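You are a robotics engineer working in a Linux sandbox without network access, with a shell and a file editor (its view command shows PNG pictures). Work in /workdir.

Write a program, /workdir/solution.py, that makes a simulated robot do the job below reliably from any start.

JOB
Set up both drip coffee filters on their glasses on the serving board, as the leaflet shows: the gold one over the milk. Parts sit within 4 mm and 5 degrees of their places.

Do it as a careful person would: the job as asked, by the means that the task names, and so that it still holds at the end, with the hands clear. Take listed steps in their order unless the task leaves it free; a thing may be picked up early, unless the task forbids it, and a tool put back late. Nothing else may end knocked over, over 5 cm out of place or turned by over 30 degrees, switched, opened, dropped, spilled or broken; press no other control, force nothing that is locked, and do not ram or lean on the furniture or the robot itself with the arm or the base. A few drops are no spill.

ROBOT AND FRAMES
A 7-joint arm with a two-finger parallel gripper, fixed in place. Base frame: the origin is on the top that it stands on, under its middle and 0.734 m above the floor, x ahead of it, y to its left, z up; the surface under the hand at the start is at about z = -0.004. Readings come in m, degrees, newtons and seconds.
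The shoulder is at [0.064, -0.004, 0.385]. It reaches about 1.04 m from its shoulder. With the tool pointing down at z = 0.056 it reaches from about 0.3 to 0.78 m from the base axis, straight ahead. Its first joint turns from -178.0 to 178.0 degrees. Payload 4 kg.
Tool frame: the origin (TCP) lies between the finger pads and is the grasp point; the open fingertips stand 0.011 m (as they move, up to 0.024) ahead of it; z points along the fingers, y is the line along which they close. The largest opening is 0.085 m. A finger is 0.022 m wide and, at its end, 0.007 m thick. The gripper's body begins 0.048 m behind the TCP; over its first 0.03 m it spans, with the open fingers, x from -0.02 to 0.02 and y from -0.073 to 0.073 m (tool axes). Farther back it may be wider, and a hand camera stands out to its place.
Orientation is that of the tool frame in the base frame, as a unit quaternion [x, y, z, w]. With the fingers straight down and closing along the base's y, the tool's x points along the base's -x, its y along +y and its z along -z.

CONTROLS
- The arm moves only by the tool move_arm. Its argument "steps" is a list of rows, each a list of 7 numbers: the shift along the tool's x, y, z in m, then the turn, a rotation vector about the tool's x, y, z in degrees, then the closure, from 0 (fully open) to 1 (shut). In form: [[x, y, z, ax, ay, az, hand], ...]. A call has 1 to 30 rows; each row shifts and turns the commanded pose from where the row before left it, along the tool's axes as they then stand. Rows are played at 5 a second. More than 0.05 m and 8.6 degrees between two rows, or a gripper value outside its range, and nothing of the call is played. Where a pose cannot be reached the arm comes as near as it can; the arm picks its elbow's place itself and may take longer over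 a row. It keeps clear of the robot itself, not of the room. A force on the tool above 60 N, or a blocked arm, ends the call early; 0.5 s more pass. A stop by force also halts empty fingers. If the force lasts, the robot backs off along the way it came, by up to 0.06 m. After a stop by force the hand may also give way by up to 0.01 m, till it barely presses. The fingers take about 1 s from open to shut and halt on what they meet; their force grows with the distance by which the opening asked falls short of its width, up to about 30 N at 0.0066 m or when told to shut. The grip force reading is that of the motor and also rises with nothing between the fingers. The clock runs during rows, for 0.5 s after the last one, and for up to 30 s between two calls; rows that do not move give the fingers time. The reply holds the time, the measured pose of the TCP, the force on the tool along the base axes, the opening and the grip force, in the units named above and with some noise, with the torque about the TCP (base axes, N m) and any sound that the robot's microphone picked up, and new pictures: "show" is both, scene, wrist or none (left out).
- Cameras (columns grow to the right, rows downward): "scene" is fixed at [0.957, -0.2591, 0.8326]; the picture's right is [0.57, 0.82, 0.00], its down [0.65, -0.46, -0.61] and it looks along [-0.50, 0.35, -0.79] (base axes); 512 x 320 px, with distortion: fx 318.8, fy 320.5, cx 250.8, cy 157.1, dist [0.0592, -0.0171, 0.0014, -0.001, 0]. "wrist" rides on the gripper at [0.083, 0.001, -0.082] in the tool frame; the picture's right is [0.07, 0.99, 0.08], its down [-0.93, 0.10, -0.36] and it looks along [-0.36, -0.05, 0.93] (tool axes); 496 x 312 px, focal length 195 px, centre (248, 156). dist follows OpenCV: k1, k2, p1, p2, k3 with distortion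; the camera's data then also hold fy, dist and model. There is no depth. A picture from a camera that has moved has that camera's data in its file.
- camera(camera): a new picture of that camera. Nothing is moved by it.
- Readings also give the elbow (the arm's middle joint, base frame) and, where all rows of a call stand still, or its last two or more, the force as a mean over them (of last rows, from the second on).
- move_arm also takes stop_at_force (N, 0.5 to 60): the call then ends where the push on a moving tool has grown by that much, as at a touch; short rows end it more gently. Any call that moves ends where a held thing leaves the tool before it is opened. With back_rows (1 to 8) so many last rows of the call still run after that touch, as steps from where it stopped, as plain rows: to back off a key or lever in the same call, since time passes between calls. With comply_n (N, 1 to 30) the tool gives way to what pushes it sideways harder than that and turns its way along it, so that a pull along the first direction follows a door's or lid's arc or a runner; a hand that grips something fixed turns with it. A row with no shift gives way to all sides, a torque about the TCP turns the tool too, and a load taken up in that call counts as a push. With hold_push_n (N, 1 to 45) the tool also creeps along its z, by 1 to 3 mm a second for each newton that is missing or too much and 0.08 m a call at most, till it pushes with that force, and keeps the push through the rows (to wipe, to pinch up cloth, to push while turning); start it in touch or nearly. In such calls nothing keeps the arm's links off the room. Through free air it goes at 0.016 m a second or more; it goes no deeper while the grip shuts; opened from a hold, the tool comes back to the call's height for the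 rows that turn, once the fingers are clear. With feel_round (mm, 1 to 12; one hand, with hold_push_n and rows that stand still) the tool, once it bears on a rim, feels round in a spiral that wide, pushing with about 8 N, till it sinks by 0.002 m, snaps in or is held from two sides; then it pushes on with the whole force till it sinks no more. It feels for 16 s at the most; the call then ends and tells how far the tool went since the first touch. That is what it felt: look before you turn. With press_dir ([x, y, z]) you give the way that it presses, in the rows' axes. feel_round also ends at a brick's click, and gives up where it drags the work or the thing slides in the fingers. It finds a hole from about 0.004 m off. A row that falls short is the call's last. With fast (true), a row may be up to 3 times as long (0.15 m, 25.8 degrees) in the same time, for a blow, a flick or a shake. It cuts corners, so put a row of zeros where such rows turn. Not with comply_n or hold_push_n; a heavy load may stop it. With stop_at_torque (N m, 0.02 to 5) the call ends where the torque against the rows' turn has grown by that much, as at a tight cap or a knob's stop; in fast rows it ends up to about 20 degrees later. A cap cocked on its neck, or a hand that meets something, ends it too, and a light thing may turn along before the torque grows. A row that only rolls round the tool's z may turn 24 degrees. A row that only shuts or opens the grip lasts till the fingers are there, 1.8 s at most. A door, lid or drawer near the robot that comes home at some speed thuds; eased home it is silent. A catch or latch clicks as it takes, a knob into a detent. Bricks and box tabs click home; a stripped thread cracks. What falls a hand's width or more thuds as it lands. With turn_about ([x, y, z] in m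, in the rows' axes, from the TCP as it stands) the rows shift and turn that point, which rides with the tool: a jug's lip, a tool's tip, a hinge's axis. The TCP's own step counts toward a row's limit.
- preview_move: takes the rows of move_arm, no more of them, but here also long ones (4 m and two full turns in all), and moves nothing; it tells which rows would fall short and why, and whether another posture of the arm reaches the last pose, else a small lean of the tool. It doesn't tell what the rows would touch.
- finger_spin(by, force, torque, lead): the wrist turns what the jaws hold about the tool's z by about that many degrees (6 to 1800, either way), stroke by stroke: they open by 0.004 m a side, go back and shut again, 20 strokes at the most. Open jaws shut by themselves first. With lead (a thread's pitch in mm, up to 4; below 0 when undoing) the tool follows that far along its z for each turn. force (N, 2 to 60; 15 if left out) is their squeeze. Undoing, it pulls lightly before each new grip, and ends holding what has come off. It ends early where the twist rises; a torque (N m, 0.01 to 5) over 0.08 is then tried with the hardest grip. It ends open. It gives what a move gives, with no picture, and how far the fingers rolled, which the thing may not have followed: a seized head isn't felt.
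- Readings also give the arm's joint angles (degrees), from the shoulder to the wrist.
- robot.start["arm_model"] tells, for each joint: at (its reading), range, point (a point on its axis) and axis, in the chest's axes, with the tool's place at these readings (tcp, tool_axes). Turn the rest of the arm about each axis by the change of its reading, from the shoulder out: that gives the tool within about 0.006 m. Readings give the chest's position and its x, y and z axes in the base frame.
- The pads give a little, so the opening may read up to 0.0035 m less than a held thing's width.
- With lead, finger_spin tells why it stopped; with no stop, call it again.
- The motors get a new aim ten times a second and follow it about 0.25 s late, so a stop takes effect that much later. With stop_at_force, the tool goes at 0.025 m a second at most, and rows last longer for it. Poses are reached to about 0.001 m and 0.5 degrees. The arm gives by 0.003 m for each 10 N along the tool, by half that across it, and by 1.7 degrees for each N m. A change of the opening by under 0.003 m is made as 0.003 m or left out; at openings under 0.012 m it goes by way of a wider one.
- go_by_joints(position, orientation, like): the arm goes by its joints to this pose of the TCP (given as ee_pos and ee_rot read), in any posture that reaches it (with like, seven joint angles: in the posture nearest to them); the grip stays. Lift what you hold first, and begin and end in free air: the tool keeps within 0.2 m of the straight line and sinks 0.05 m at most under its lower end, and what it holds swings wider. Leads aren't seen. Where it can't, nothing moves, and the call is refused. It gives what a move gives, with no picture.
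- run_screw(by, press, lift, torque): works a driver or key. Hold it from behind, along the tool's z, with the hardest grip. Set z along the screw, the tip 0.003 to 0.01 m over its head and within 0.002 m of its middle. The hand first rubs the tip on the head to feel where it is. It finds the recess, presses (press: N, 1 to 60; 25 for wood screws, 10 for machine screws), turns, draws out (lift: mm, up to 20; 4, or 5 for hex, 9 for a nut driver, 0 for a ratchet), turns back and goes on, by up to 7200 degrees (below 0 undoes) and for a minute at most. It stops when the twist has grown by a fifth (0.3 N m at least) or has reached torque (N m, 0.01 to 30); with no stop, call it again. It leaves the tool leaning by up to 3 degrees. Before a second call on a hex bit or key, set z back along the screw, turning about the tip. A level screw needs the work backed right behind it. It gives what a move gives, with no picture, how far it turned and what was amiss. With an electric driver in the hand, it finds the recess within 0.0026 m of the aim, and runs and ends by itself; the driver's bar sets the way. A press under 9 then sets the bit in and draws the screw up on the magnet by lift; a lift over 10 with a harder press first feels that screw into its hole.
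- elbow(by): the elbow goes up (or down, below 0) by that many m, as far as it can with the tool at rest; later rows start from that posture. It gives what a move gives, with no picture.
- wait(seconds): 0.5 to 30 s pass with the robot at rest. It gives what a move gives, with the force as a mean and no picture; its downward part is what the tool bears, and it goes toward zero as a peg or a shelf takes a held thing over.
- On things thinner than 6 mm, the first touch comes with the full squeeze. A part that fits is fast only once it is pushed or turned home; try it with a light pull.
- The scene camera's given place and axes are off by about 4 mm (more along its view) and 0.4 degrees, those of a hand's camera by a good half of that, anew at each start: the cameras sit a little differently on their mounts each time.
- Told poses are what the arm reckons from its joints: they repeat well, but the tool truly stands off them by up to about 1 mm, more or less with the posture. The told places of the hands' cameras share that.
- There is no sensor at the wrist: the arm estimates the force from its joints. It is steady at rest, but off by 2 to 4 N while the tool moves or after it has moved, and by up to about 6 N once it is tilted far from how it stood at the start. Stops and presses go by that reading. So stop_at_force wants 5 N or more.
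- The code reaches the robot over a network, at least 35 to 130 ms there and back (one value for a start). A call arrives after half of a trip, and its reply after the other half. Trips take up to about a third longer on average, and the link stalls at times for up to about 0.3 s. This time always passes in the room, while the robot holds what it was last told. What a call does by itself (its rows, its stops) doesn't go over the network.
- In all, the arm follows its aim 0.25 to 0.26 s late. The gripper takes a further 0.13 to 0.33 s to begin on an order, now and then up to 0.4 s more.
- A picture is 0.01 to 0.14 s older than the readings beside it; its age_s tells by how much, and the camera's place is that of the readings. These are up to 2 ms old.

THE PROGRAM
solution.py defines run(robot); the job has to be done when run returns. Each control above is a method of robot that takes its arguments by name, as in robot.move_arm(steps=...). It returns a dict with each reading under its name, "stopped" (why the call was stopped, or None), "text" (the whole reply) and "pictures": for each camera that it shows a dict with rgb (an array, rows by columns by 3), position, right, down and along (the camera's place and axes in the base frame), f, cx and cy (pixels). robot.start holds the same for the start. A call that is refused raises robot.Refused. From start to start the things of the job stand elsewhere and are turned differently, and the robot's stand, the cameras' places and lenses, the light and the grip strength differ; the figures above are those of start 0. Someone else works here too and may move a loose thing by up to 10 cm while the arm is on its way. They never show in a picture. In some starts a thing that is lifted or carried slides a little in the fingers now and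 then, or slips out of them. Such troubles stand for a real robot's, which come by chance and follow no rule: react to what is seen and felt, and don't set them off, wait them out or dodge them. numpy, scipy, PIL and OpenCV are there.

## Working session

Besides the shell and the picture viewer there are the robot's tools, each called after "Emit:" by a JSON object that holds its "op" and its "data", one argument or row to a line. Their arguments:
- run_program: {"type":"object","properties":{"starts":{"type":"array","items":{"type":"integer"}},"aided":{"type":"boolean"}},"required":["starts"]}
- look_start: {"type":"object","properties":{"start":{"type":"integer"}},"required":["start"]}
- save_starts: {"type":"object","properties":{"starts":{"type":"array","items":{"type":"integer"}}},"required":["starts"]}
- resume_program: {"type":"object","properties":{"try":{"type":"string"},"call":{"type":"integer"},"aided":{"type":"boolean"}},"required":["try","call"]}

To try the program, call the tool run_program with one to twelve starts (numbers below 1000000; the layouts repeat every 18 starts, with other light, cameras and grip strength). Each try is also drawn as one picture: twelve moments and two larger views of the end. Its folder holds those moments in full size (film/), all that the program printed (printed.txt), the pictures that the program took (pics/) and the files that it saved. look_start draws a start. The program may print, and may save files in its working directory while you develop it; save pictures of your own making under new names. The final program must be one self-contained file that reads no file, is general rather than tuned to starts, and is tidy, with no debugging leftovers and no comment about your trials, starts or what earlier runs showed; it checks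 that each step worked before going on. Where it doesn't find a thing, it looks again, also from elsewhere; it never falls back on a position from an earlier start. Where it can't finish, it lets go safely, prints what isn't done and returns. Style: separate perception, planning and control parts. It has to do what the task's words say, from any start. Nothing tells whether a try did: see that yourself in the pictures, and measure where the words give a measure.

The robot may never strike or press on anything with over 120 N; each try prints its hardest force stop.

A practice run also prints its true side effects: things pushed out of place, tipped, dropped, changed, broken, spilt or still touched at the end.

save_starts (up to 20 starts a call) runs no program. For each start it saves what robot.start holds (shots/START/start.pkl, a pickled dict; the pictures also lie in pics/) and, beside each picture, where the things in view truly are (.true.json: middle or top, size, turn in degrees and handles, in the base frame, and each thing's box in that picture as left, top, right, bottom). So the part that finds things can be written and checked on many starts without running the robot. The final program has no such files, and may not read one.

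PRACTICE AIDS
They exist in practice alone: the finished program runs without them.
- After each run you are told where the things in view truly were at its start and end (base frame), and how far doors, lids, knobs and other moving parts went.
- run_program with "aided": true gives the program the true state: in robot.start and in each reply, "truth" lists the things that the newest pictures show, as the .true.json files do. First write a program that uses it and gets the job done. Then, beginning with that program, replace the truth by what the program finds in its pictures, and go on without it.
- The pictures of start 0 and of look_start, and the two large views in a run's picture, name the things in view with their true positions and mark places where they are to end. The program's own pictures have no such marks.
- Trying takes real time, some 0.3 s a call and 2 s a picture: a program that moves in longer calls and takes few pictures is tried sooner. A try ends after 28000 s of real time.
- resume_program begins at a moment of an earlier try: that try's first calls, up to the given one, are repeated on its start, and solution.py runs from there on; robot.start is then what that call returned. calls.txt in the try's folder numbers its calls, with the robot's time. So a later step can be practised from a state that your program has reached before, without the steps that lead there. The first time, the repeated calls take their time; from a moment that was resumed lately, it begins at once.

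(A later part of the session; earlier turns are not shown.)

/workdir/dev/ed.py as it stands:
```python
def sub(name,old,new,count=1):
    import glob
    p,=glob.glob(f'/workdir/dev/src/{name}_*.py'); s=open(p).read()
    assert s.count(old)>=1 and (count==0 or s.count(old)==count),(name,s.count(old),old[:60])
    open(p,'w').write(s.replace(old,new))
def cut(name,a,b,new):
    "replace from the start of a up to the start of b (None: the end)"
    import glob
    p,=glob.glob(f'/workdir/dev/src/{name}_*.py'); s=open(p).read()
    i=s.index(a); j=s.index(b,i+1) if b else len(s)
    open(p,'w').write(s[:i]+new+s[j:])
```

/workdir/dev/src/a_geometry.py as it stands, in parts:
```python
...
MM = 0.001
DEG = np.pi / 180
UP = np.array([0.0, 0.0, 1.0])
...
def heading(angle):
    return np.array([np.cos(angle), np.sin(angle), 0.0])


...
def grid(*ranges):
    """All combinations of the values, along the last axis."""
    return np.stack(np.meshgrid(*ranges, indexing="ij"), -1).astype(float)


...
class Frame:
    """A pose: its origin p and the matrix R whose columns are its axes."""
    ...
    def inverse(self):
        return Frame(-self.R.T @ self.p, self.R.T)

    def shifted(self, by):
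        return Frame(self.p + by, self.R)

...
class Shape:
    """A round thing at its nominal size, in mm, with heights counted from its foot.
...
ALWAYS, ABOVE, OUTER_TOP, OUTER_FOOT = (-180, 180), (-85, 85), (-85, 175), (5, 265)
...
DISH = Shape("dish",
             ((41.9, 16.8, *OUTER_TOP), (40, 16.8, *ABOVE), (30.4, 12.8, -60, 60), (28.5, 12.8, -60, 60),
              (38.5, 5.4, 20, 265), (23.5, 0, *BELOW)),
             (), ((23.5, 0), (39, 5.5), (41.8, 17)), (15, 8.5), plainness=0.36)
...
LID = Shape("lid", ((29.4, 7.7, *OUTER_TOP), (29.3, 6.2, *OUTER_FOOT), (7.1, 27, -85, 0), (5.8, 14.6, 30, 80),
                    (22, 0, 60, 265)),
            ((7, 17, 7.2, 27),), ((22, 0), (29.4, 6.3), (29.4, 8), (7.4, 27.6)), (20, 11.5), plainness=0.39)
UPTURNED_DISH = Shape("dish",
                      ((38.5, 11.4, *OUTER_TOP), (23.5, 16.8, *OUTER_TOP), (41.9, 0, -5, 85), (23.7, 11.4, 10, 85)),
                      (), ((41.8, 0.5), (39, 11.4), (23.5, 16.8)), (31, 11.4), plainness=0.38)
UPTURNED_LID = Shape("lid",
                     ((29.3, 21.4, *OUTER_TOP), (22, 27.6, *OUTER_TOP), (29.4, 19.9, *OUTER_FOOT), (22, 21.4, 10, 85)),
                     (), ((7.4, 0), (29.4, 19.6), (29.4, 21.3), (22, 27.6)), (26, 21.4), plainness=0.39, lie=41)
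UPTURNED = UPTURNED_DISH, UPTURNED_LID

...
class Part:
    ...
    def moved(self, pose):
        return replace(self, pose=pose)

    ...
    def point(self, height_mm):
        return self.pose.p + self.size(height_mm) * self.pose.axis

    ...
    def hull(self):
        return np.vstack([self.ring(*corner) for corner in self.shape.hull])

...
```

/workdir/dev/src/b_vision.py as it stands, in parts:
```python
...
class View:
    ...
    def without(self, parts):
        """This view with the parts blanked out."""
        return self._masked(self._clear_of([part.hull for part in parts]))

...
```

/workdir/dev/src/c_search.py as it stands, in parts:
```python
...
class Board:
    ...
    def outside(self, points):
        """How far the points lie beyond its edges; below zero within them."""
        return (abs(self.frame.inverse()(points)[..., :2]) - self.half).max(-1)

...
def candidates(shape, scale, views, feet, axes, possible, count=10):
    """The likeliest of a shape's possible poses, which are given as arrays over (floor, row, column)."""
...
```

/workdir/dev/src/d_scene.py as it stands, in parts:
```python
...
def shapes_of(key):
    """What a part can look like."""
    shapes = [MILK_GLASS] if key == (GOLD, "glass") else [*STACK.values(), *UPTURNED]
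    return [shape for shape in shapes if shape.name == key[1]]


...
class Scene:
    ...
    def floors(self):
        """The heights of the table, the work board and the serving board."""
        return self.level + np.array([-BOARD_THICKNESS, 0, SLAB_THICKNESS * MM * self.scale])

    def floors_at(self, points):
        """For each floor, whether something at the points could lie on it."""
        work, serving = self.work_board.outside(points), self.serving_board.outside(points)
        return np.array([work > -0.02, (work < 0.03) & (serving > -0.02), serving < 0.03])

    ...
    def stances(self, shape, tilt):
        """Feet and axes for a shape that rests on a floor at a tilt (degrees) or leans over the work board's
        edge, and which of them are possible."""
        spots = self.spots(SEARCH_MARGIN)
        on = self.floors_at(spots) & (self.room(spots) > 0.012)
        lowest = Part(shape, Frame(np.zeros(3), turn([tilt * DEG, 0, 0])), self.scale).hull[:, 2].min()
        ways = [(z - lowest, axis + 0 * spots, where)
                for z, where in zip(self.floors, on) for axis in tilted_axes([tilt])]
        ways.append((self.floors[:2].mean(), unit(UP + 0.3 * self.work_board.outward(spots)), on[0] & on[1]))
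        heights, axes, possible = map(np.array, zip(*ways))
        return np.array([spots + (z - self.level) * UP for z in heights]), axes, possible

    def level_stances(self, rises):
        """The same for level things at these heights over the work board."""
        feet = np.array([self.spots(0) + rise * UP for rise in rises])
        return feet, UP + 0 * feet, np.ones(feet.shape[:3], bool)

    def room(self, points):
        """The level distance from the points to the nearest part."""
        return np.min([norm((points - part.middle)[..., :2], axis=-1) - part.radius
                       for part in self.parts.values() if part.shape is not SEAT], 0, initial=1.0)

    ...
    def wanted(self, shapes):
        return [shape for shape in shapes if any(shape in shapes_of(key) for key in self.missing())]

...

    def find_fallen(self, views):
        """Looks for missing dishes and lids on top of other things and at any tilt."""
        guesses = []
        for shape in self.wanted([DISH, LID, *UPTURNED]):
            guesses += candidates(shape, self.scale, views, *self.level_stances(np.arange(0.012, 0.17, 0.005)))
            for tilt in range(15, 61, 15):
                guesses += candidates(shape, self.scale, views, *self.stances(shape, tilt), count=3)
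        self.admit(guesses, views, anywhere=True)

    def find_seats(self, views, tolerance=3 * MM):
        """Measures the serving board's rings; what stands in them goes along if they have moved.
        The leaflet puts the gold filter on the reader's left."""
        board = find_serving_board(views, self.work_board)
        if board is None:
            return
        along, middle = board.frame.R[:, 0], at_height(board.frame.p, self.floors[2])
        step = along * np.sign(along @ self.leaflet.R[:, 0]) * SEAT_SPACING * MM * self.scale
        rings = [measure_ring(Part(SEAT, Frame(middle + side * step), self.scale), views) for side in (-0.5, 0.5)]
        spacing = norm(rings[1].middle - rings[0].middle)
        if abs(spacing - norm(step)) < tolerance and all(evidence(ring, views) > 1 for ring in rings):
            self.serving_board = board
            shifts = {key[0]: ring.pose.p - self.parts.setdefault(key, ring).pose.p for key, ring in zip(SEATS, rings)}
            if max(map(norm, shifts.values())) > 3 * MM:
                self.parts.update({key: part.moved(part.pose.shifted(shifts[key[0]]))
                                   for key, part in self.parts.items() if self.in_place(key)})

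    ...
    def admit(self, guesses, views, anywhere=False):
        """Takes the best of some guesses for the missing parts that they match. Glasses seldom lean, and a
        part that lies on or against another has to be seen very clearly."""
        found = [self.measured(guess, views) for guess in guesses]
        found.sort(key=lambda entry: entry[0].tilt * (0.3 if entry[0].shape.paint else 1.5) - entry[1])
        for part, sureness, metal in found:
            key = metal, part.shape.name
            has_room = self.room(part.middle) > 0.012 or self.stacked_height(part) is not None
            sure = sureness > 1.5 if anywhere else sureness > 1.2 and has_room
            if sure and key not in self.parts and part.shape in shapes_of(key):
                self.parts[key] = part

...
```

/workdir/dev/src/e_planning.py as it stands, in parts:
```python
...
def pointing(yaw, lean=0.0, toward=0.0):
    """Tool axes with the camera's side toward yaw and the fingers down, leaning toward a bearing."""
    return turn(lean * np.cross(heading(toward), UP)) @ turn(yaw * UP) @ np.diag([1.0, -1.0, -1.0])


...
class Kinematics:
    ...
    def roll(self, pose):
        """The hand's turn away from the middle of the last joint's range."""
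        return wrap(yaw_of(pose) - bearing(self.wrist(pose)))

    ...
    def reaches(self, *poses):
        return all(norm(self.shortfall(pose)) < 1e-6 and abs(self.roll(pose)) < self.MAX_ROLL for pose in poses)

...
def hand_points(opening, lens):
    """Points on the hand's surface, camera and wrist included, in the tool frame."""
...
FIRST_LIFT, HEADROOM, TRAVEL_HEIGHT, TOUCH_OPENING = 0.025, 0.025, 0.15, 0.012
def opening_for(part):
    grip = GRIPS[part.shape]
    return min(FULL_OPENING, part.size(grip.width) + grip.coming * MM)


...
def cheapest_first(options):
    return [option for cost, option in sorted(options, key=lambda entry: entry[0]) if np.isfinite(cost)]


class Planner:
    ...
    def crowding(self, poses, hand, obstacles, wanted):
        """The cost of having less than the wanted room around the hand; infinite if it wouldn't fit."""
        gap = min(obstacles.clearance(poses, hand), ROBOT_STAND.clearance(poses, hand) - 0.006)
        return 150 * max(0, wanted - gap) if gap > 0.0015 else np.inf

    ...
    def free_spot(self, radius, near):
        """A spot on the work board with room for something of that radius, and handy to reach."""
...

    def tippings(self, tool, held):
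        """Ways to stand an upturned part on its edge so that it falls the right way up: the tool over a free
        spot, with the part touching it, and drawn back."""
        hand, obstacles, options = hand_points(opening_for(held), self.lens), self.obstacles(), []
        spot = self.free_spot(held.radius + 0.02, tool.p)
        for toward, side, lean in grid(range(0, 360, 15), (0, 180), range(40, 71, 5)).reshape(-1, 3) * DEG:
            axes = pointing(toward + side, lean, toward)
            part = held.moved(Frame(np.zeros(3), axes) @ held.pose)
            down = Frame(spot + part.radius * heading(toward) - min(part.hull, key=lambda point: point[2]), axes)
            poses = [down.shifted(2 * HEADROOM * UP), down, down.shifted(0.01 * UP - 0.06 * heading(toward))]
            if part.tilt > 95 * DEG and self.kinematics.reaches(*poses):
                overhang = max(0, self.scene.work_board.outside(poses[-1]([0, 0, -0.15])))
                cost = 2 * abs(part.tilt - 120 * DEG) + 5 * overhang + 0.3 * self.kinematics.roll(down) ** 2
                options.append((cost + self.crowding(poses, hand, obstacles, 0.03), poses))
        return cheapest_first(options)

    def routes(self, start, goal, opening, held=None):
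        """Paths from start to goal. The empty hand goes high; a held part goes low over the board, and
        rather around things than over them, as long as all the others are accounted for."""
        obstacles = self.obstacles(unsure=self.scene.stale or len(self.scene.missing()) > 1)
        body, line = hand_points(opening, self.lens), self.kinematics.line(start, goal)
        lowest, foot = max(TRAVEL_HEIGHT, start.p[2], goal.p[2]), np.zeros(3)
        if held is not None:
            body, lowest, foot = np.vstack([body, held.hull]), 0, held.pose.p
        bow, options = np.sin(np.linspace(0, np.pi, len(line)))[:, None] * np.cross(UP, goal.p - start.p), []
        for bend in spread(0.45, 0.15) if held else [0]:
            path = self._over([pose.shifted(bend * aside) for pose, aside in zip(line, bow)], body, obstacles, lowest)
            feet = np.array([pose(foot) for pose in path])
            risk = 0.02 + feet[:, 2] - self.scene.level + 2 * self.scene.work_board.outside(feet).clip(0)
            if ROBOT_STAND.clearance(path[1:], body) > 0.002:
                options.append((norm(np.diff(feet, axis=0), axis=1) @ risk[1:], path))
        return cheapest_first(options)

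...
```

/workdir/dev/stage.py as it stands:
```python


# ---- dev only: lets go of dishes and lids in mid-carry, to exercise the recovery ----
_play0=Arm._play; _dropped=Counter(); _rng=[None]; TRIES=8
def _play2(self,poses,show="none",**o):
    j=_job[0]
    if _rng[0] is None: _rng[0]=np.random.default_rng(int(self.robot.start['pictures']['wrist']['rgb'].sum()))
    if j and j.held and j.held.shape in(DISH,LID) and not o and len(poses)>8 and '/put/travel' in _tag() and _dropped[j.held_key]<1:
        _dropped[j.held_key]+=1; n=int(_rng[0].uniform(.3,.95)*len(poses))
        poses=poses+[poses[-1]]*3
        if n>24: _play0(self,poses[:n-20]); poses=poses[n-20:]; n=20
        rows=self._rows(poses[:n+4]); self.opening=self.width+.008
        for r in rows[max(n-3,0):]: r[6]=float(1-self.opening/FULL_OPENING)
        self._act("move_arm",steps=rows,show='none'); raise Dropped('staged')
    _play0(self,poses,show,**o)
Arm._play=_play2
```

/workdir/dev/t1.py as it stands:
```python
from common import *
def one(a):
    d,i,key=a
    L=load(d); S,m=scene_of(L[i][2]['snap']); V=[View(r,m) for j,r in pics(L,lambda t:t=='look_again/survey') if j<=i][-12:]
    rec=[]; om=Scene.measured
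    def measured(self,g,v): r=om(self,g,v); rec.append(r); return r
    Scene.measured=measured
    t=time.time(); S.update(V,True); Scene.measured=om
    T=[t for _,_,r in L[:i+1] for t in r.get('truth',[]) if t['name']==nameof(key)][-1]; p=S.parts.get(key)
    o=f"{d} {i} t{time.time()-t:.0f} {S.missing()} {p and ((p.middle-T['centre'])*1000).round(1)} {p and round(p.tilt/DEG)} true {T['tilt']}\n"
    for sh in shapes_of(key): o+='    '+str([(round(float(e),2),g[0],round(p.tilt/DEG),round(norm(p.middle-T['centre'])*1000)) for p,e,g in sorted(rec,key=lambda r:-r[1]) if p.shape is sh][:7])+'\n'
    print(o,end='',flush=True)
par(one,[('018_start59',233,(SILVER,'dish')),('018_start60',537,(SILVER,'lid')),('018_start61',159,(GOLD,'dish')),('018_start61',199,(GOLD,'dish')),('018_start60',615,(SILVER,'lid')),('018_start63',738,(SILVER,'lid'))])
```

```bash
cd /workdir/dev; python - <<'EOF'
from ed import *
cut('a','UPTURNED_DISH = Shape','UPTURNED = ','''UPTURNED_DISH = Shape("dish",
                      ((38.7, 11.2, *OUTER_TOP), (23, 16.8, -85, 150), (41.9, 0, -5, 85), (25.7, 11.4, -20, 85)),
                      (), ((41.8, 0.5), (39, 11.4), (23, 16.8)), (32, 11.4), plainness=0.38)
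UPTURNED_LID = Shape("lid", ((29.4, 21.6, *OUTER_TOP), (21.8, 27.6, -85, 150), (29.4, 19.9, 30, 265)),
                     (), ((7.4, 0), (29.4, 19.6), (29.4, 21.3), (22, 27.6)), (26, 21.4), plainness=0.38, lie=41)
''')
cut('e',"    def tippings(self","    def routes(self",'''    def tippings(self, tool, held):
        """Ways to lean an upturned part on its edge so that it falls the right way up: the tool over a free
        spot, as low as hand and part can go, and drawn back."""
        hand, obstacles, options = hand_points(opening_for(held), self.lens), self.obstacles(), []
        spot = self.free_spot(held.radius + 0.02, tool.p)
        for toward, side, lean in grid(range(0, 360, 15), (0, 180), range(40, 71, 5)).reshape(-1, 3) * DEG:
            swung = Frame(np.zeros(3), pointing(toward + side, lean, toward))
            part = held.moved(swung @ held.pose)
            edge = min(part.hull, key=lambda point: point[2])
            fall = max(0, edge[2] - swung(hand)[:, 2].min() + 0.005)
            down = swung.shifted(spot + part.radius * heading(toward) + fall * UP - edge)
            poses = [down.shifted(2 * HEADROOM * UP), down, down.shifted(0.01 * UP - 0.06 * heading(toward))]
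            if part.tilt > 95 * DEG and fall < 0.025 and self.kinematics.reaches(*poses):
                overhang = max(0, self.scene.work_board.outside(poses[-1]([0, 0, -0.15])))
                cost = 4 * abs(part.tilt - 130 * DEG) + 60 * fall + 5 * overhang + 0.3 * self.kinematics.roll(down) ** 2
                options.append((cost + self.crowding(poses, hand, obstacles, 0.012), poses))
        return cheapest_first(options)

''')
sub('d',"on = self.floors_at(spots) & (self.room(spots) > 0.012)","on = self.floors_at(spots) & (self.room(spots) > 0.012) & (self.leaflet.inverse()(spots)[..., 1] < -0.02)")
cut('d',"    def find_fallen(self","    def find_seats",'''    def find_fallen(self, views):
        """Looks for missing dishes and lids on top of other things and at any tilt."""
        guesses, opaque = [], [part for part in self.parts.values() if part.shape.paint]
        for shape in self.wanted([DISH, LID, *UPTURNED]):
            guesses += candidates(shape, self.scale, views, *self.level_stances(np.arange(0.012, 0.17, 0.005)))
            around = [view.without(opaque) for view in views]
            for tilt in range(15, 61, 15):
                guesses += candidates(shape, self.scale, around, *self.stances(shape, tilt), count=4)
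        self.admit([self.measured(guess, views)[0] for guess in guesses], views, anywhere=True)

''')
EOF
ulimit -v 3500000; timeout 570 python t1.py
```

```text
018_start60 537 t78 [('silver', 'lid')] None None true 121
    [(1.82, 'g', 0, 229), (1.05, 's', 63, 265), (1.05, 's', 62, 271), (1.04, 's', 63, 271), (1.03, 's', 63, 264), (1.03, 's', 63, 264), (1.02, 's', 62, 267)]
    [(1.32, 's', 50, 195), (1.22, 's', 51, 155), (1.2, 's', 50, 155), (1.17, 's', 57, 192), (1.17, 's', 57, 288), (1.15, 's', 57, 191), (1.12, 's', 55, 254)]
018_start59 233 t114 [] [-0.4  0.6 -0.7] 9 true 9
    [(1.85, 's', 9, 1), (1.29, 's', 3, 334), (1.28, 's', 2, 333), (1.26, 's', 11, 9), (1.22, 's', 43, 343), (1.15, 'g', 1, 253), (1.15, 's', 42, 329)]
    [(1.37, 's', 47, 200), (1.1, 's', 45, 202), (1.1, 's', 53, 216), (1.02, 's', 61, 185), (0.99, 's', 49, 211), (0.94, 's', 43, 230), (0.94, 's', 58, 294)]
018_start61 159 t123 [] [-0.5 -0.2 -0.3] 0 true 0
    [(2.0, 'g', 0, 1), (2.0, 'g', 0, 1), (1.7, 's', 0, 200), (1.69, 's', 0, 200), (1.69, 's', 0, 200), (1.27, 's', 2, 293), (1.24, 'g', 2, 289)]
    [(1.1, 's', 0, 197), (1.08, 's', 66, 163), (1.08, 's', 0, 197), (1.07, 's', 0, 197), (1.07, 'g', 3, 6), (1.07, 's', 66, 165), (1.04, 'g', 0, 6)]
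018_start61 199 t122 [] [-0.6 -0.2 -0.3] 0 true 0
    [(1.97, 'g', 0, 1), (1.97, 'g', 0, 1), (1.76, 's', 0, 200), (1.76, 's', 0, 200), (1.76, 's', 0, 200), (1.75, 's', 0, 200), (1.29, 's', 2, 293)]
    [(1.1, 's', 0, 197), (1.1, 's', 0, 197), (1.09, 's', 0, 197), (1.08, 'g', 3, 7), (1.08, 'g', 4, 7), (1.07, 's', 44, 191), (1.06, 's', 48, 200)]
018_start60 615 t87 [] [ -70.  -177.6  -37.7] 53 true 121
    [(1.29, 's', 52, 233), (1.11, 's', 55, 288), (1.06, 'g', 0, 230), (1.04, 's', 50, 213), (0.98, 's', 58, 172), (0.97, 's', 4, 154), (0.97, 's', 4, 153)]
    [(1.81, 's', 53, 195), (1.52, 's', 51, 211), (1.51, 's', 52, 290), (1.34, 's', 55, 259), (1.31, 's', 55, 279), (1.3, 's', 52, 175), (1.24, 's', 55, 172)]
018_start63 738 t81 [] [213.9 113.7 -10.5] 46 true 139
    [(1.91, 'g', 0, 172), (1.4, 's', 46, 240), (1.39, 's', 45, 235), (1.14, 's', 54, 274), (1.09, 's', 37, 15), (0.99, 's', 35, 16), (0.94, 's', 62, 409)]
    [(1.57, 's', 46, 242), (1.54, 's', 46, 237), (1.53, 's', 42, 1), (1.52, 's', 42, 1), (1.52, 's', 42, 1), (1.33, 's', 38, 2), (1.19, 's', 26, 5)]
```

```bash
cd /workdir/dev; python - <<'EOF'
from ed import *
cut('a','UPTURNED_LID = Shape','UPTURNED = ','''UPTURNED_LID = Shape("lid", ((29.4, 21.6, -70, 75), (21.8, 27.6, -70, 75), (29.4, 19.9, 30, 75), (19.8, 27.6, -70, 75)),
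                     (), ((7.4, 0), (29.4, 19.6), (29.4, 21.3), (22, 27.6)), (26, 21.4), plainness=0.36, lie=41)
''')
sub('d',"""            if sure and key not in self.parts and part.shape in shapes_of(key):
""","""            sunk = part.hull[:, 2].min() < self.floors[0] - 8 * MM
            if sure and not sunk and key not in self.parts and part.shape in shapes_of(key):
""")
EOF
sed -i "s/^par(one.*/par(one,[('018_start60',537,(SILVER,'lid')),('018_start60',575,(SILVER,'lid')),('018_start60',615,(SILVER,'lid')),('018_start63',738,(SILVER,'lid')),('018_start63',820,(SILVER,'lid')),('018_start63',547,(SILVER,'lid'))])/" t1.py
ulimit -v 3500000; timeout 570 python t1.py
```

```text
018_start60 537 t77 [('silver', 'lid')] None None true 121
    [(1.82, 'g', 0, 229), (1.05, 's', 63, 265), (1.05, 's', 62, 271), (1.04, 's', 63, 271), (1.03, 's', 63, 264), (1.03, 's', 63, 264), (1.02, 's', 62, 267)]
    [(1.48, 's', 58, 1), (1.47, 's', 58, 1), (0.89, 's', 27, 300), (0.88, 's', 10, 148), (0.87, 's', 10, 148), (0.85, 's', 29, 301), (0.85, 's', 27, 300)]
018_start60 575 t82 [] [-0.3 -1.  -0.6] 58 true 121
    [(1.87, 'g', 0, 229), (1.02, 's', 56, 229), (1.02, 'g', 47, 297), (1.02, 'g', 47, 297), (1.02, 's', 56, 229), (1.0, 's', 2, 152), (0.99, 's', 2, 152)]
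    [(1.52, 's', 58, 1), (1.51, 's', 58, 1), (1.03, 's', 16, 141), (0.95, 's', 54, 5), (0.93, 's', 16, 142), (0.91, 's', 35, 312), (0.9, 's', 50, 308)]
018_start63 738 t11 [] [ 0.9  0.5 -0.3] 41 true 139
    [(0.87, 's', 9, 216), (0.59, 's', 20, 408), (0.59, 's', 16, 427), (0.53, 's', 20, 516), (0.53, 's', 19, 201), (0.5, 's', 19, 342), (0.47, 's', 18, 251)]
    [(1.68, 's', 41, 1), (0.86, 'g', 19, 510), (0.68, 's', 37, 411), (0.62, 's', 17, 347), (0.61, 's', 36, 505), (0.59, 's', 16, 192), (0.53, 's', 42, 133)]
018_start63 820 t13 [] [ 1.4  1.  -0.7] 41 true 140
    [(0.87, 's', 9, 331), (0.6, 's', 0, 1), (0.5, 's', 17, 352), (0.47, 'g', 11, 511), (0.45, 's', 19, 156), (0.45, 's', 18, 510), (0.44, 's', 15, 195)]
    [(1.52, 's', 41, 2), (0.69, 'g', 29, 660), (0.63, 's', 41, 218), (0.6, 's', 23, 644), (0.55, 's', 21, 654), (0.53, 's', 17, 421), (0.52, 's', 38, 166)]
018_start63 547 t11 [] [0.4 0.6 0.4] 41 true 139
    [(1.46, 's', 37, 14), (0.78, 's', 0, 266), (0.58, 's', 23, 496), (0.57, 's', 0, 520), (0.48, 's', 19, 84), (0.48, 's', 17, 59), (0.48, 's', 19, 143)]
    [(1.8, 's', 41, 1), (0.74, 's', 37, 510), (0.62, 's', 38, 496), (0.57, 's', 19, 298), (0.56, 's', 43, 445), (0.56, 'g', 41, 476), (0.54, 's', 41, 90)]
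018_start60 615 t84 [] [-0.2 -1.   0.1] 58 true 121
    [(1.29, 's', 52, 233), (1.11, 's', 55, 288), (1.06, 'g', 0, 230), (1.04, 's', 50, 213), (0.98, 's', 58, 172), (0.97, 's', 4, 154), (0.97, 's', 4, 153)]
    [(1.55, 's', 58, 1), (1.53, 's', 58, 1), (0.97, 's', 52, 5), (0.92, 's', 49, 8), (0.88, 's', 11, 146), (0.87, 's', 11, 146), (0.82, 'g', 32, 306)]
```

```bash
cd /workdir/dev && cat build.sh && wc -l src/*.py stage.py rec.py && cat src/a_geometry.py src/b_vision.py
```

```text
cd /workdir/dev; if [ "$1" = final ]; then cat src/[a-y]_*.py > ../solution.py; else cat src/[a-y]_*.py rec.py $1 > ../solution.py; fi; python -c "import ast;ast.parse(open('../solution.py').read())"; wc -l ../solution.py
  203 src/a_geometry.py
  247 src/b_vision.py
  192 src/c_search.py
  254 src/d_scene.py
  332 src/e_planning.py
  118 src/f_control.py
  295 src/g_job.py
   16 stage.py
   61 rec.py
 1718 total
"""Sets up two drip coffee filters (phin) on their glasses on the serving board.

Every part is round about one axis, so it is found and measured by laying its circles over the
edges in the hand camera's pictures. The parts are stacked in the leaflet's order: glasses, dishes,
chambers, presses, lids. Lengths are in metres and angles in radians unless a name says otherwise.
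"""
import copy
from collections import Counter
from dataclasses import dataclass, field, replace

import cv2
import numpy as np
from scipy import ndimage
from scipy.spatial.transform import Rotation, Slerp

# ======================================================================================
# Geometry and shapes
# ======================================================================================

MM = 0.001
DEG = np.pi / 180
UP = np.array([0.0, 0.0, 1.0])
norm = np.linalg.norm


def unit(v):
    return v / np.maximum(norm(v, axis=-1, keepdims=True), 1e-12)


def heading(angle):
    return np.array([np.cos(angle), np.sin(angle), 0.0])


def bearing(v):
    return np.arctan2(v[1], v[0])


def wrap(angle):
    return (angle + np.pi) % (2 * np.pi) - np.pi


def at_height(point, z):
    return np.array([point[0], point[1], z])


def grid(*ranges):
    """All combinations of the values, along the last axis."""
    return np.stack(np.meshgrid(*ranges, indexing="ij"), -1).astype(float)


def spread(reach, step):
    return step * np.arange(-round(reach / step), round(reach / step) + 1)


def angle_between(a, b):
    return np.arctan2(norm(np.cross(a, b)), a @ b)


def turn(rotvec):
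    return cv2.Rodrigues(np.asarray(rotvec, float))[0]


def swing(a, b):
    """The smallest rotation that takes direction a to direction b."""
    return turn(unit(np.cross(a, b) + [1e-9, 0, 0]) * angle_between(a, b))


@dataclass(frozen=True, eq=False)
class Frame:
    """A pose: its origin p and the matrix R whose columns are its axes."""
    p: np.ndarray
    R: np.ndarray = field(default_factory=lambda: np.eye(3))

    def __matmul__(self, other):
        return Frame(self.p + self.R @ other.p, self.R @ other.R)

    def __call__(self, points):
        return np.asarray(points) @ self.R.T + self.p

    def inverse(self):
        return Frame(-self.R.T @ self.p, self.R.T)

    def shifted(self, by):
        return Frame(self.p + by, self.R)

    def turned(self, rotation, about):
        return Frame(about + rotation @ (self.p - about), rotation @ self.R)

    @property
    def axis(self):
        return self.R[:, 2]


@dataclass(frozen=True, eq=False)
class Shape:
    """A round thing at its nominal size, in mm, with heights counted from its foot.

    circles: (radius, height, from, to), an edge that shows when the direction to the camera lies
             between these angles (degrees from the axis, positive outward). The first is the clearest.
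    sides:   (radius, height, radius, height), walls whose outline shows.
    hull:    (radius, height) corners of the outer profile.
    paint:   (radius, height) of a circle on which its colour can be read.
    plainness: the least that its outline agrees with a picture that shows it.
    lie:     the degrees by which it leans when it rests on a level top.
    """
    name: str
    circles: tuple
    sides: tuple
    hull: tuple
    paint: tuple = None
    plainness: float = 0.32
    lie: float = 0


ALWAYS, ABOVE, OUTER_TOP, OUTER_FOOT = (-180, 180), (-85, 85), (-85, 175), (5, 265)
BELOW = (95, 265)
SEAT = Shape("seat", ((27.7, 9.3, *ABOVE), (33.9, 9.3, *ABOVE), (27.7, 0, -85, -10), (33.9, 0, 10, 85)),
             (), ((34, 0), (34, 9.3)))
GLASS = Shape("glass",
              ((30.3, 81.7, *ALWAYS), (27.3, 81.7, *ALWAYS), (22.4, 9.4, *ALWAYS), (25.3, 3.5, *ALWAYS)),
              ((25.1, 4, 30.2, 81.7),), ((24, 0), (30.3, 81.7)), plainness=0.19)
MILK = replace(GLASS, circles=((23.2, 25.3, *ABOVE),), sides=())
MILK_GLASS = replace(GLASS, circles=MILK.circles + GLASS.circles[:2], plainness=0.3)
DISH = Shape("dish",
             ((41.9, 16.8, *OUTER_TOP), (40, 16.8, *ABOVE), (30.4, 12.8, -60, 60), (28.5, 12.8, -60, 60),
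              (38.5, 5.4, 20, 265), (23.5, 0, *BELOW)),
             (), ((23.5, 0), (39, 5.5), (41.8, 17)), (15, 8.5), plainness=0.36)
CHAMBER = Shape("chamber", ((25.4, 55.7, *ABOVE), (27.9, 55.1, *OUTER_TOP), (25.4, 0.8, *OUTER_FOOT)),
                ((25.6, 2, 26.8, 48),), ((25.5, 0), (28, 55.8)), (26.6, 55.8))
PRESS = Shape("press", ((22, 2.8, *OUTER_TOP), (21.7, 0, *OUTER_FOOT), (5.4, 28.3, *OUTER_TOP)),
              ((5.5, 14, 5.5, 28),), ((22, 0), (22, 3), (5.5, 28.6)), (15, 3), plainness=0.3)
LID = Shape("lid", ((29.4, 7.7, *OUTER_TOP), (29.3, 6.2, *OUTER_FOOT), (7.1, 27, -85, 0), (5.8, 14.6, 30, 80),
                    (22, 0, 60, 265)),
            ((7, 17, 7.2, 27),), ((22, 0), (29.4, 6.3), (29.4, 8), (7.4, 27.6)), (20, 11.5), plainness=0.39)
UPTURNED_DISH = Shape("dish",
                      ((38.7, 11.2, *OUTER_TOP), (23, 16.8, -85, 150), (41.9, 0, -5, 85), (25.7, 11.4, -20, 85)),
                      (), ((41.8, 0.5), (39, 11.4), (23, 16.8)), (32, 11.4), plainness=0.38)
UPTURNED_LID = Shape("lid", ((29.4, 21.6, -70, 75), (21.8, 27.6, -70, 75), (29.4, 19.9, 30, 75), (19.8, 27.6, -70, 75)),
                     (), ((7.4, 0), (29.4, 19.6), (29.4, 21.3), (22, 27.6)), (26, 21.4), plainness=0.36, lie=41)
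UPTURNED = UPTURNED_DISH, UPTURNED_LID


@dataclass(eq=False)
class Part:
    """A shape at a pose (origin in the middle of its foot) and a size."""
    shape: Shape
    pose: Frame
    scale: float = 1.0

    def moved(self, pose):
        return replace(self, pose=pose)

    def size(self, nominal_mm):
        return np.asarray(nominal_mm) * MM * self.scale

    def point(self, height_mm):
        return self.pose.p + self.size(height_mm) * self.pose.axis

    def ring(self, radius_mm, height_mm, count=16):
        angles = np.linspace(0, 2 * np.pi, count, endpoint=False)
        return self.pose(self.size(np.c_[radius_mm * np.cos(angles), radius_mm * np.sin(angles),
                                         np.full(count, height_mm)]))

    @property
    def hull(self):
        return np.vstack([self.ring(*corner) for corner in self.shape.hull])

    @property
    def radius(self):
        return self.size(max(radius for radius, _ in self.shape.hull))

    @property
    def middle(self):
        return self.point(self.shape.hull[-1][1] / 2)

    @property
    def top(self):
        return self.point(self.shape.hull[-1][1])

    @property
    def tilt(self):
        return angle_between(self.pose.axis, UP)


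FULL_OPENING, FINGER_WIDTH = 0.085, 0.022


def fingertip(opening):
    """How far the fingertips stand ahead of the TCP; they swing on links as the jaws open."""
    return -0.0331 + np.sqrt(0.05715 ** 2 - (opening / 2 - 0.0062) ** 2)


def hand_blocks(opening):
    """The fingers and the gripper's body as convex blocks of eight corners each, in the tool frame."""
    tip, half = fingertip(opening), opening / 2
    finger = [(tip, 0.011, half, half + 0.007), (tip - 0.037, 0.011, half, half + 0.014),
              (tip - 0.040, 0.0135, half, half + 0.020), (tip - 0.058, 0.0195, half - 0.004, half + 0.034),
              (-0.070, 0.0195, 0.012, 0.066)]
    body = [(-0.050, 0.020, 0.0, 0.020), (-0.075, 0.037, 0.0, 0.042)]
    return np.array([[[front * x, side * y, z] for z, x, *ys in pair for front in (-1, 1) for y in ys]
                     for side in (-1, 1) for cuts in (finger, body) for pair in zip(cuts, cuts[1:])])


# ======================================================================================
# Perception
# ======================================================================================

def tool_pose(reply):
    return Frame(np.array(reply["ee_pos"], float), Rotation.from_quat(reply["ee_rot"]).as_matrix())


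def sample(image, u, v):
    """Bilinear values of an image at pixel places given as 2-D arrays; zero outside it."""
    return cv2.remap(image, np.asarray(u, np.float32), np.asarray(v, np.float32), cv2.INTER_LINEAR)


class Mount:
    """How the hand camera truly sits, relative to where the robot says it does."""

    def __init__(self):
        self.error = np.zeros(6)

    @property
    def frame(self):
        return Frame(self.error[:3], turn(self.error[3:]))


class View:
    """One picture of the hand camera, with its edges."""

    def __init__(self, reply, mount):
        picture = reply["pictures"]["wrist"]
        axes = Rotation.from_matrix(np.column_stack([picture[k] for k in ("right", "down", "along")]))
        self.told = Frame(np.array(picture["position"], float), axes.as_matrix())
        self.mount, self.tool = mount, tool_pose(reply)
        self.f, self.cx, self.cy = picture["f"], picture["cx"] - 0.5, picture["cy"] - 0.5
        self.rgb = np.asarray(picture["rgb"], np.float32)
        self.free = self._clear_of(self.tool(hand_blocks(reply["gripper_width"])))
        self.tone = cv2.GaussianBlur(np.sqrt(self.rgb + 4), (0, 0), 0.6)
        gx, gy = (cv2.Scharr(self.tone, -1, *order, scale=1 / 32) for order in ((1, 0), (0, 1)))
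        xx, yy, xy = (gx * gx).sum(2), (gy * gy).sum(2), (gx * gy).sum(2)
        self.grain = float(np.sqrt(np.percentile((xx + yy)[self.free > 0], 35))) + 1e-3
        weight = self.free / (xx + yy + (2.5 * self.grain) ** 2)
        self.edges = np.dstack([(xx - yy) * weight, 2 * xy * weight, self.free])
        self.soft_edges = cv2.GaussianBlur(self.edges, (0, 0), 1.2)

    @property
    def camera(self):
        return self.told @ self.mount.frame

    def _clear_of(self, bodies):
        """A mask of the picture outside some convex bodies, each given by its corners."""
        clear = np.ones(self.rgb.shape[:2], np.uint8)
        for body in bodies:
            local = self.camera.inverse()(body)
            if local[:, 2].max() > 0:
                corners = np.stack(self.pixels(local), -1).clip(-20000, 20000)
                cv2.fillConvexPoly(clear, cv2.convexHull(corners.astype(np.int32)), 0)
        return cv2.erode(clear, np.ones((7, 7)), borderValue=0).astype(np.float32)

    def _masked(self, mask):
        view = copy.copy(self)
        view.free = self.free * mask
        view.edges, view.soft_edges = self.edges * mask[..., None], self.soft_edges * mask[..., None]
        return view

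    def without(self, parts):
        """This view with the parts blanked out."""
        return self._masked(self._clear_of([part.hull for part in parts]))

    def through(self, ring):
        """This view with all blanked out but what shows through a ring of points."""
        return self._masked(1 - self._clear_of([ring]))

    def distance(self, part):
        return norm(part.middle - self.told.p)

    def pixels(self, local):
        depth = np.maximum(local[..., 2], 1e-3)
        return self.cx + self.f * local[..., 0] / depth, self.cy + self.f * local[..., 1] / depth

    def project(self, points):
        return self.pixels(self.camera.inverse()(points))

    def colours(self, points):
        """The colours at a 2-D array of points, and whether each is in plain view."""
        u, v = self.project(points)
        return sample(self.rgb, u, v), sample(self.free, u, v) > 0.99


def outline(shape, scale, feet, axes, view, density=1.0):
    """Points on the edges of a shape at many poses, as one view would see them.

    Gives arrays over (pose, point): the points in the camera's frame, the edges' normals in the
    picture, and whether the shape turns that point to the camera.
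    """
    camera = view.camera
    feet = camera.inverse()(feet).astype(np.float32)
    axes = (np.broadcast_to(axes, feet.shape) @ camera.R).astype(np.float32)
    eye_height = -(feet * axes).sum(1, keepdims=True)
    toward = -feet - eye_height * axes
    eye_reach = norm(toward, axis=1, keepdims=True) + 1e-9
    basis = np.stack([toward / eye_reach, np.cross(axes, toward / eye_reach), axes], 1)
    size, pieces = float(MM * scale), []
    for radius, height, low, high in shape.circles:
        angle = np.linspace(0, 2 * np.pi, int(density * (14 + radius)), endpoint=False, dtype=np.float32)
        sight = np.degrees(np.arctan2(eye_reach * np.cos(angle) - radius * size, eye_height - height * size))
        points = np.stack([radius * np.cos(angle), radius * np.sin(angle), height + 0 * angle], -1) * size
        along = np.stack([-np.sin(angle), np.cos(angle), 0 * angle], -1)
        pieces.append((points @ basis, along @ basis, (sight - low) % 360 <= high - low))
    for r0, h0, r1, h1 in shape.sides:
        share = np.linspace(0.05, 0.95, int(density * (3 + (h1 - h0) / 6)) + 1, dtype=np.float32)
        radius, height = (r0 + share * (r1 - r0)) * size, (h0 + share * (h1 - h0)) * size
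        slope = (r1 - r0) / (h1 - h0)
        cos = np.clip((r0 * size + slope * (eye_height - h0 * size)) / eye_reach, -1, 1) + 0 * share
        for sin in (np.sqrt(1 - cos ** 2), -np.sqrt(1 - cos ** 2)):
            points = np.stack([radius * cos, radius * sin, height + 0 * cos], -1)
            along = np.stack([slope * cos, slope * sin, 1 + 0 * cos], -1)
            pieces.append((points @ basis, along @ basis, abs(cos) < 0.9))
    points, along, facing = (np.concatenate(arrays, 1) for arrays in zip(*pieces))
    points = points + feet[:, None]
    nx = along[..., 1] * points[..., 2] - points[..., 1] * along[..., 2]
    ny = points[..., 0] * along[..., 2] - along[..., 0] * points[..., 2]
    length = np.sqrt(nx * nx + ny * ny) + 1e-12
    return points, (nx / length, ny / length), facing & (points[..., 2] > 0.02)


SIGHT = 0.42


def edge_scores(shape, scale, feet, axes, views, coarse=False):
    """For each pose, how well the pictures' edges follow the shape's: about 0 for not at all, 1 at best."""
    agree, seen = np.zeros(len(feet)), np.zeros(len(feet))
    density = 0.4 if coarse else 1.0
    axes = np.broadcast_to(axes, feet.shape)
    for view in views:
        u, v = view.project(feet)
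        near = np.flatnonzero((abs(u - view.cx) < 1.2 * view.cx) & (abs(v - view.cy) < 1.2 * view.cy)
                              & (norm(feet - view.told.p, axis=1) < SIGHT))
        for first in range(0, len(near), 2000):
            batch = near[first:first + 2000]
            points, (nx, ny), facing = outline(shape, scale, feet[batch], axes[batch], view, density)
            edges = sample(view.soft_edges if coarse else view.edges, *view.pixels(points))
            agree[batch] += ((edges[..., 0] * (nx * nx - ny * ny) + edges[..., 1] * 2 * nx * ny) * facing).sum(1)
            seen[batch] += (edges[..., 2] * facing).sum(1)
    return agree / np.maximum(seen, density * 30 * np.sqrt(max(len(views), 1)))


def agreement(part, views):
    return edge_scores(part.shape, part.scale, part.pose.p[None], part.pose.axis, views)[0]


def share_in_view(part, view):
    if view.camera.inverse()(part.hull)[:, 2].min() < 0.02:
        return 0.0
    points, _, facing = outline(part.shape, part.scale, part.pose.p[None], part.pose.axis, view)
    return (sample(view.free, *view.pixels(points)) * facing).sum() / max(facing.sum(), 1)


def cross_sections(part, view, steps):
    """Cuts across the part's outline where it is in plain view, at these steps in pixels.

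    Gives the outline's points in the camera's frame, its normals in the picture, and the steepness
    of the picture at each step but the first and the last.
    """
    points, (nx, ny), facing = outline(part.shape, part.scale, part.pose.p[None], part.pose.axis, view, 1.5)
    points, nx, ny = points[0], nx.T, ny.T
    u, v = view.pixels(points[:, None])
    us, vs = u + nx * steps, v + ny * steps
    tone = sum(sample(view.tone, us - k * ny, vs + k * nx) for k in (-1.2, 0, 1.2)) / 3
    slope = norm(tone[:, 2:] - tone[:, :-2], axis=2) * (sample(view.free, us, vs)[:, 1:-1] > 0.5)
    keep = facing[0] & (sample(view.free, u, v)[:, 0] > 0.99)
    return points[keep], np.c_[nx, ny][keep], slope[keep]


def support(part, views):
    """The share of the part's outline that lies right on an edge of its own direction, however faint.
    It comes out lower where little of the part was seen."""
    hits, seen = 0.0, 60
    for view in views:
        points, normals, slope = cross_sections(part, view, spread(1.5, 0.5))
        if len(points):
            edges = sample(view.edges, *view.pixels(points[None]))[0]
            aligned = np.cos(np.arctan2(edges[:, 1], edges[:, 0]) - 2 * bearing(normals.T)).clip(0) ** 6
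            hits += aligned @ (slope[:, 1:4].max(1) > slope[:, [0, 4]].max(1))
            seen += len(points)
    return hits / seen


def evidence(part, views):
    """How surely the views show a part where it was measured. Above 1 it counts as found."""
    return np.sqrt(max(agreement(part, views), 0) * support(part, views)) / part.shape.plainness


def edge_offsets(part, view, reach):
    """Looks across the part's outline for the nearest clear edge, about `reach` pixels to either side.

    Gives the outline's points, the pixels by which each moves across its edge for a metre's shift,
    the offsets found and their weights.
    """
    steps = spread(2 * reach + 1.5, 0.5)
    points, normals, slope = cross_sections(part, view, steps)
    left, mid, right = slope[:, :-2], slope[:, 1:-1], slope[:, 2:]
    clarity = mid ** 2 / (mid ** 2 + (2.5 * view.grain) ** 2) * ((mid >= left) & (mid > right) & (left * right > 0))
    best = np.arange(len(mid)), (clarity * mid ** 0.25 * np.exp(-0.5 * (steps[2:-2] / reach) ** 2)).argmax(1)
    between = 0.25 * (right - left)[best] / np.maximum((2 * mid - left - right)[best], 1e-6)
    depth, camera = points[:, 2:], view.camera
    gain = np.c_[normals, -(normals * points[:, :2] / depth).sum(1)] * view.f / depth
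    return camera(points), gain @ camera.R.T, steps[2:-2][best[1]] + between.clip(-0.25, 0.25), clarity[best]


LOOSE = (0.02, 0.02, 0.02, 0.3, 0.3, 0.3)
LEVEL = (0.02, 0.02, 0.02, 1e-4, 1e-4, 1e-4)
RESTING = (0.02, 0.02, 1e-4, 1e-4, 1e-4, 1e-4)
NARROWING = (3, 3, 2, 2, 1.5, 1.5, 1, 1, 0.8, 0.8)


def fit(parts, views, slack=LOOSE, about=None, reaches=NARROWING, calibrate=False):
    """Moves the parts until their outlines lie on the pictures' edges, and returns them.

    slack tells how far each may be expected to shift along and turn about the axes of the frame
    `about`, or else the base's axes at its foot. With calibrate, their common size and the camera's
    mount are adjusted as well.
    """
    mount, count = views[0].mount, 6 * len(parts)
    prior = np.diag(np.r_[np.tile(slack, len(parts)), 0.05, 0.0015, 0.0015, [0.003] * 4] ** -2)
    change = np.r_[np.zeros(count + 1), mount.error]
    frames = [about or Frame(part.pose.p) for part in parts]
    active = count + 7 * calibrate
    for reach in reaches:
        normal, pull = prior.copy(), -prior @ change
        for index, (part, frame) in enumerate(zip(parts, frames)):
            columns = np.r_[6 * index:6 * index + 6, count:count + 7]
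            for view in views:
                points, gain, offset, weight = edge_offsets(part, view, reach)
                camera = view.camera
                rows = np.column_stack([gain @ frame.R, np.cross(points - frame.p, gain) @ frame.R,
                                        ((points - part.pose.p) * gain).sum(1), -gain @ camera.R,
                                        -np.cross(points - camera.p, gain) @ camera.R])
                weighted = rows.T * weight / (1 + (offset / (0.6 * reach)) ** 2)
                normal[np.ix_(columns, columns)] += weighted @ rows
                pull[columns] += weighted @ offset
        step = np.zeros(count + 7)
        step[:active] = np.linalg.solve(normal[:active, :active], pull[:active])
        change += step
        mount.error = mount.error + step[-6:]
        parts = [Part(part.shape, part.pose.turned(turn(frame.R @ move[3:]), frame.p).shifted(frame.R @ move[:3]),
                      part.scale * (1 + step[count]))
                 for part, frame, move in zip(parts, frames, step[:count].reshape(-1, 6))]
    return parts
```

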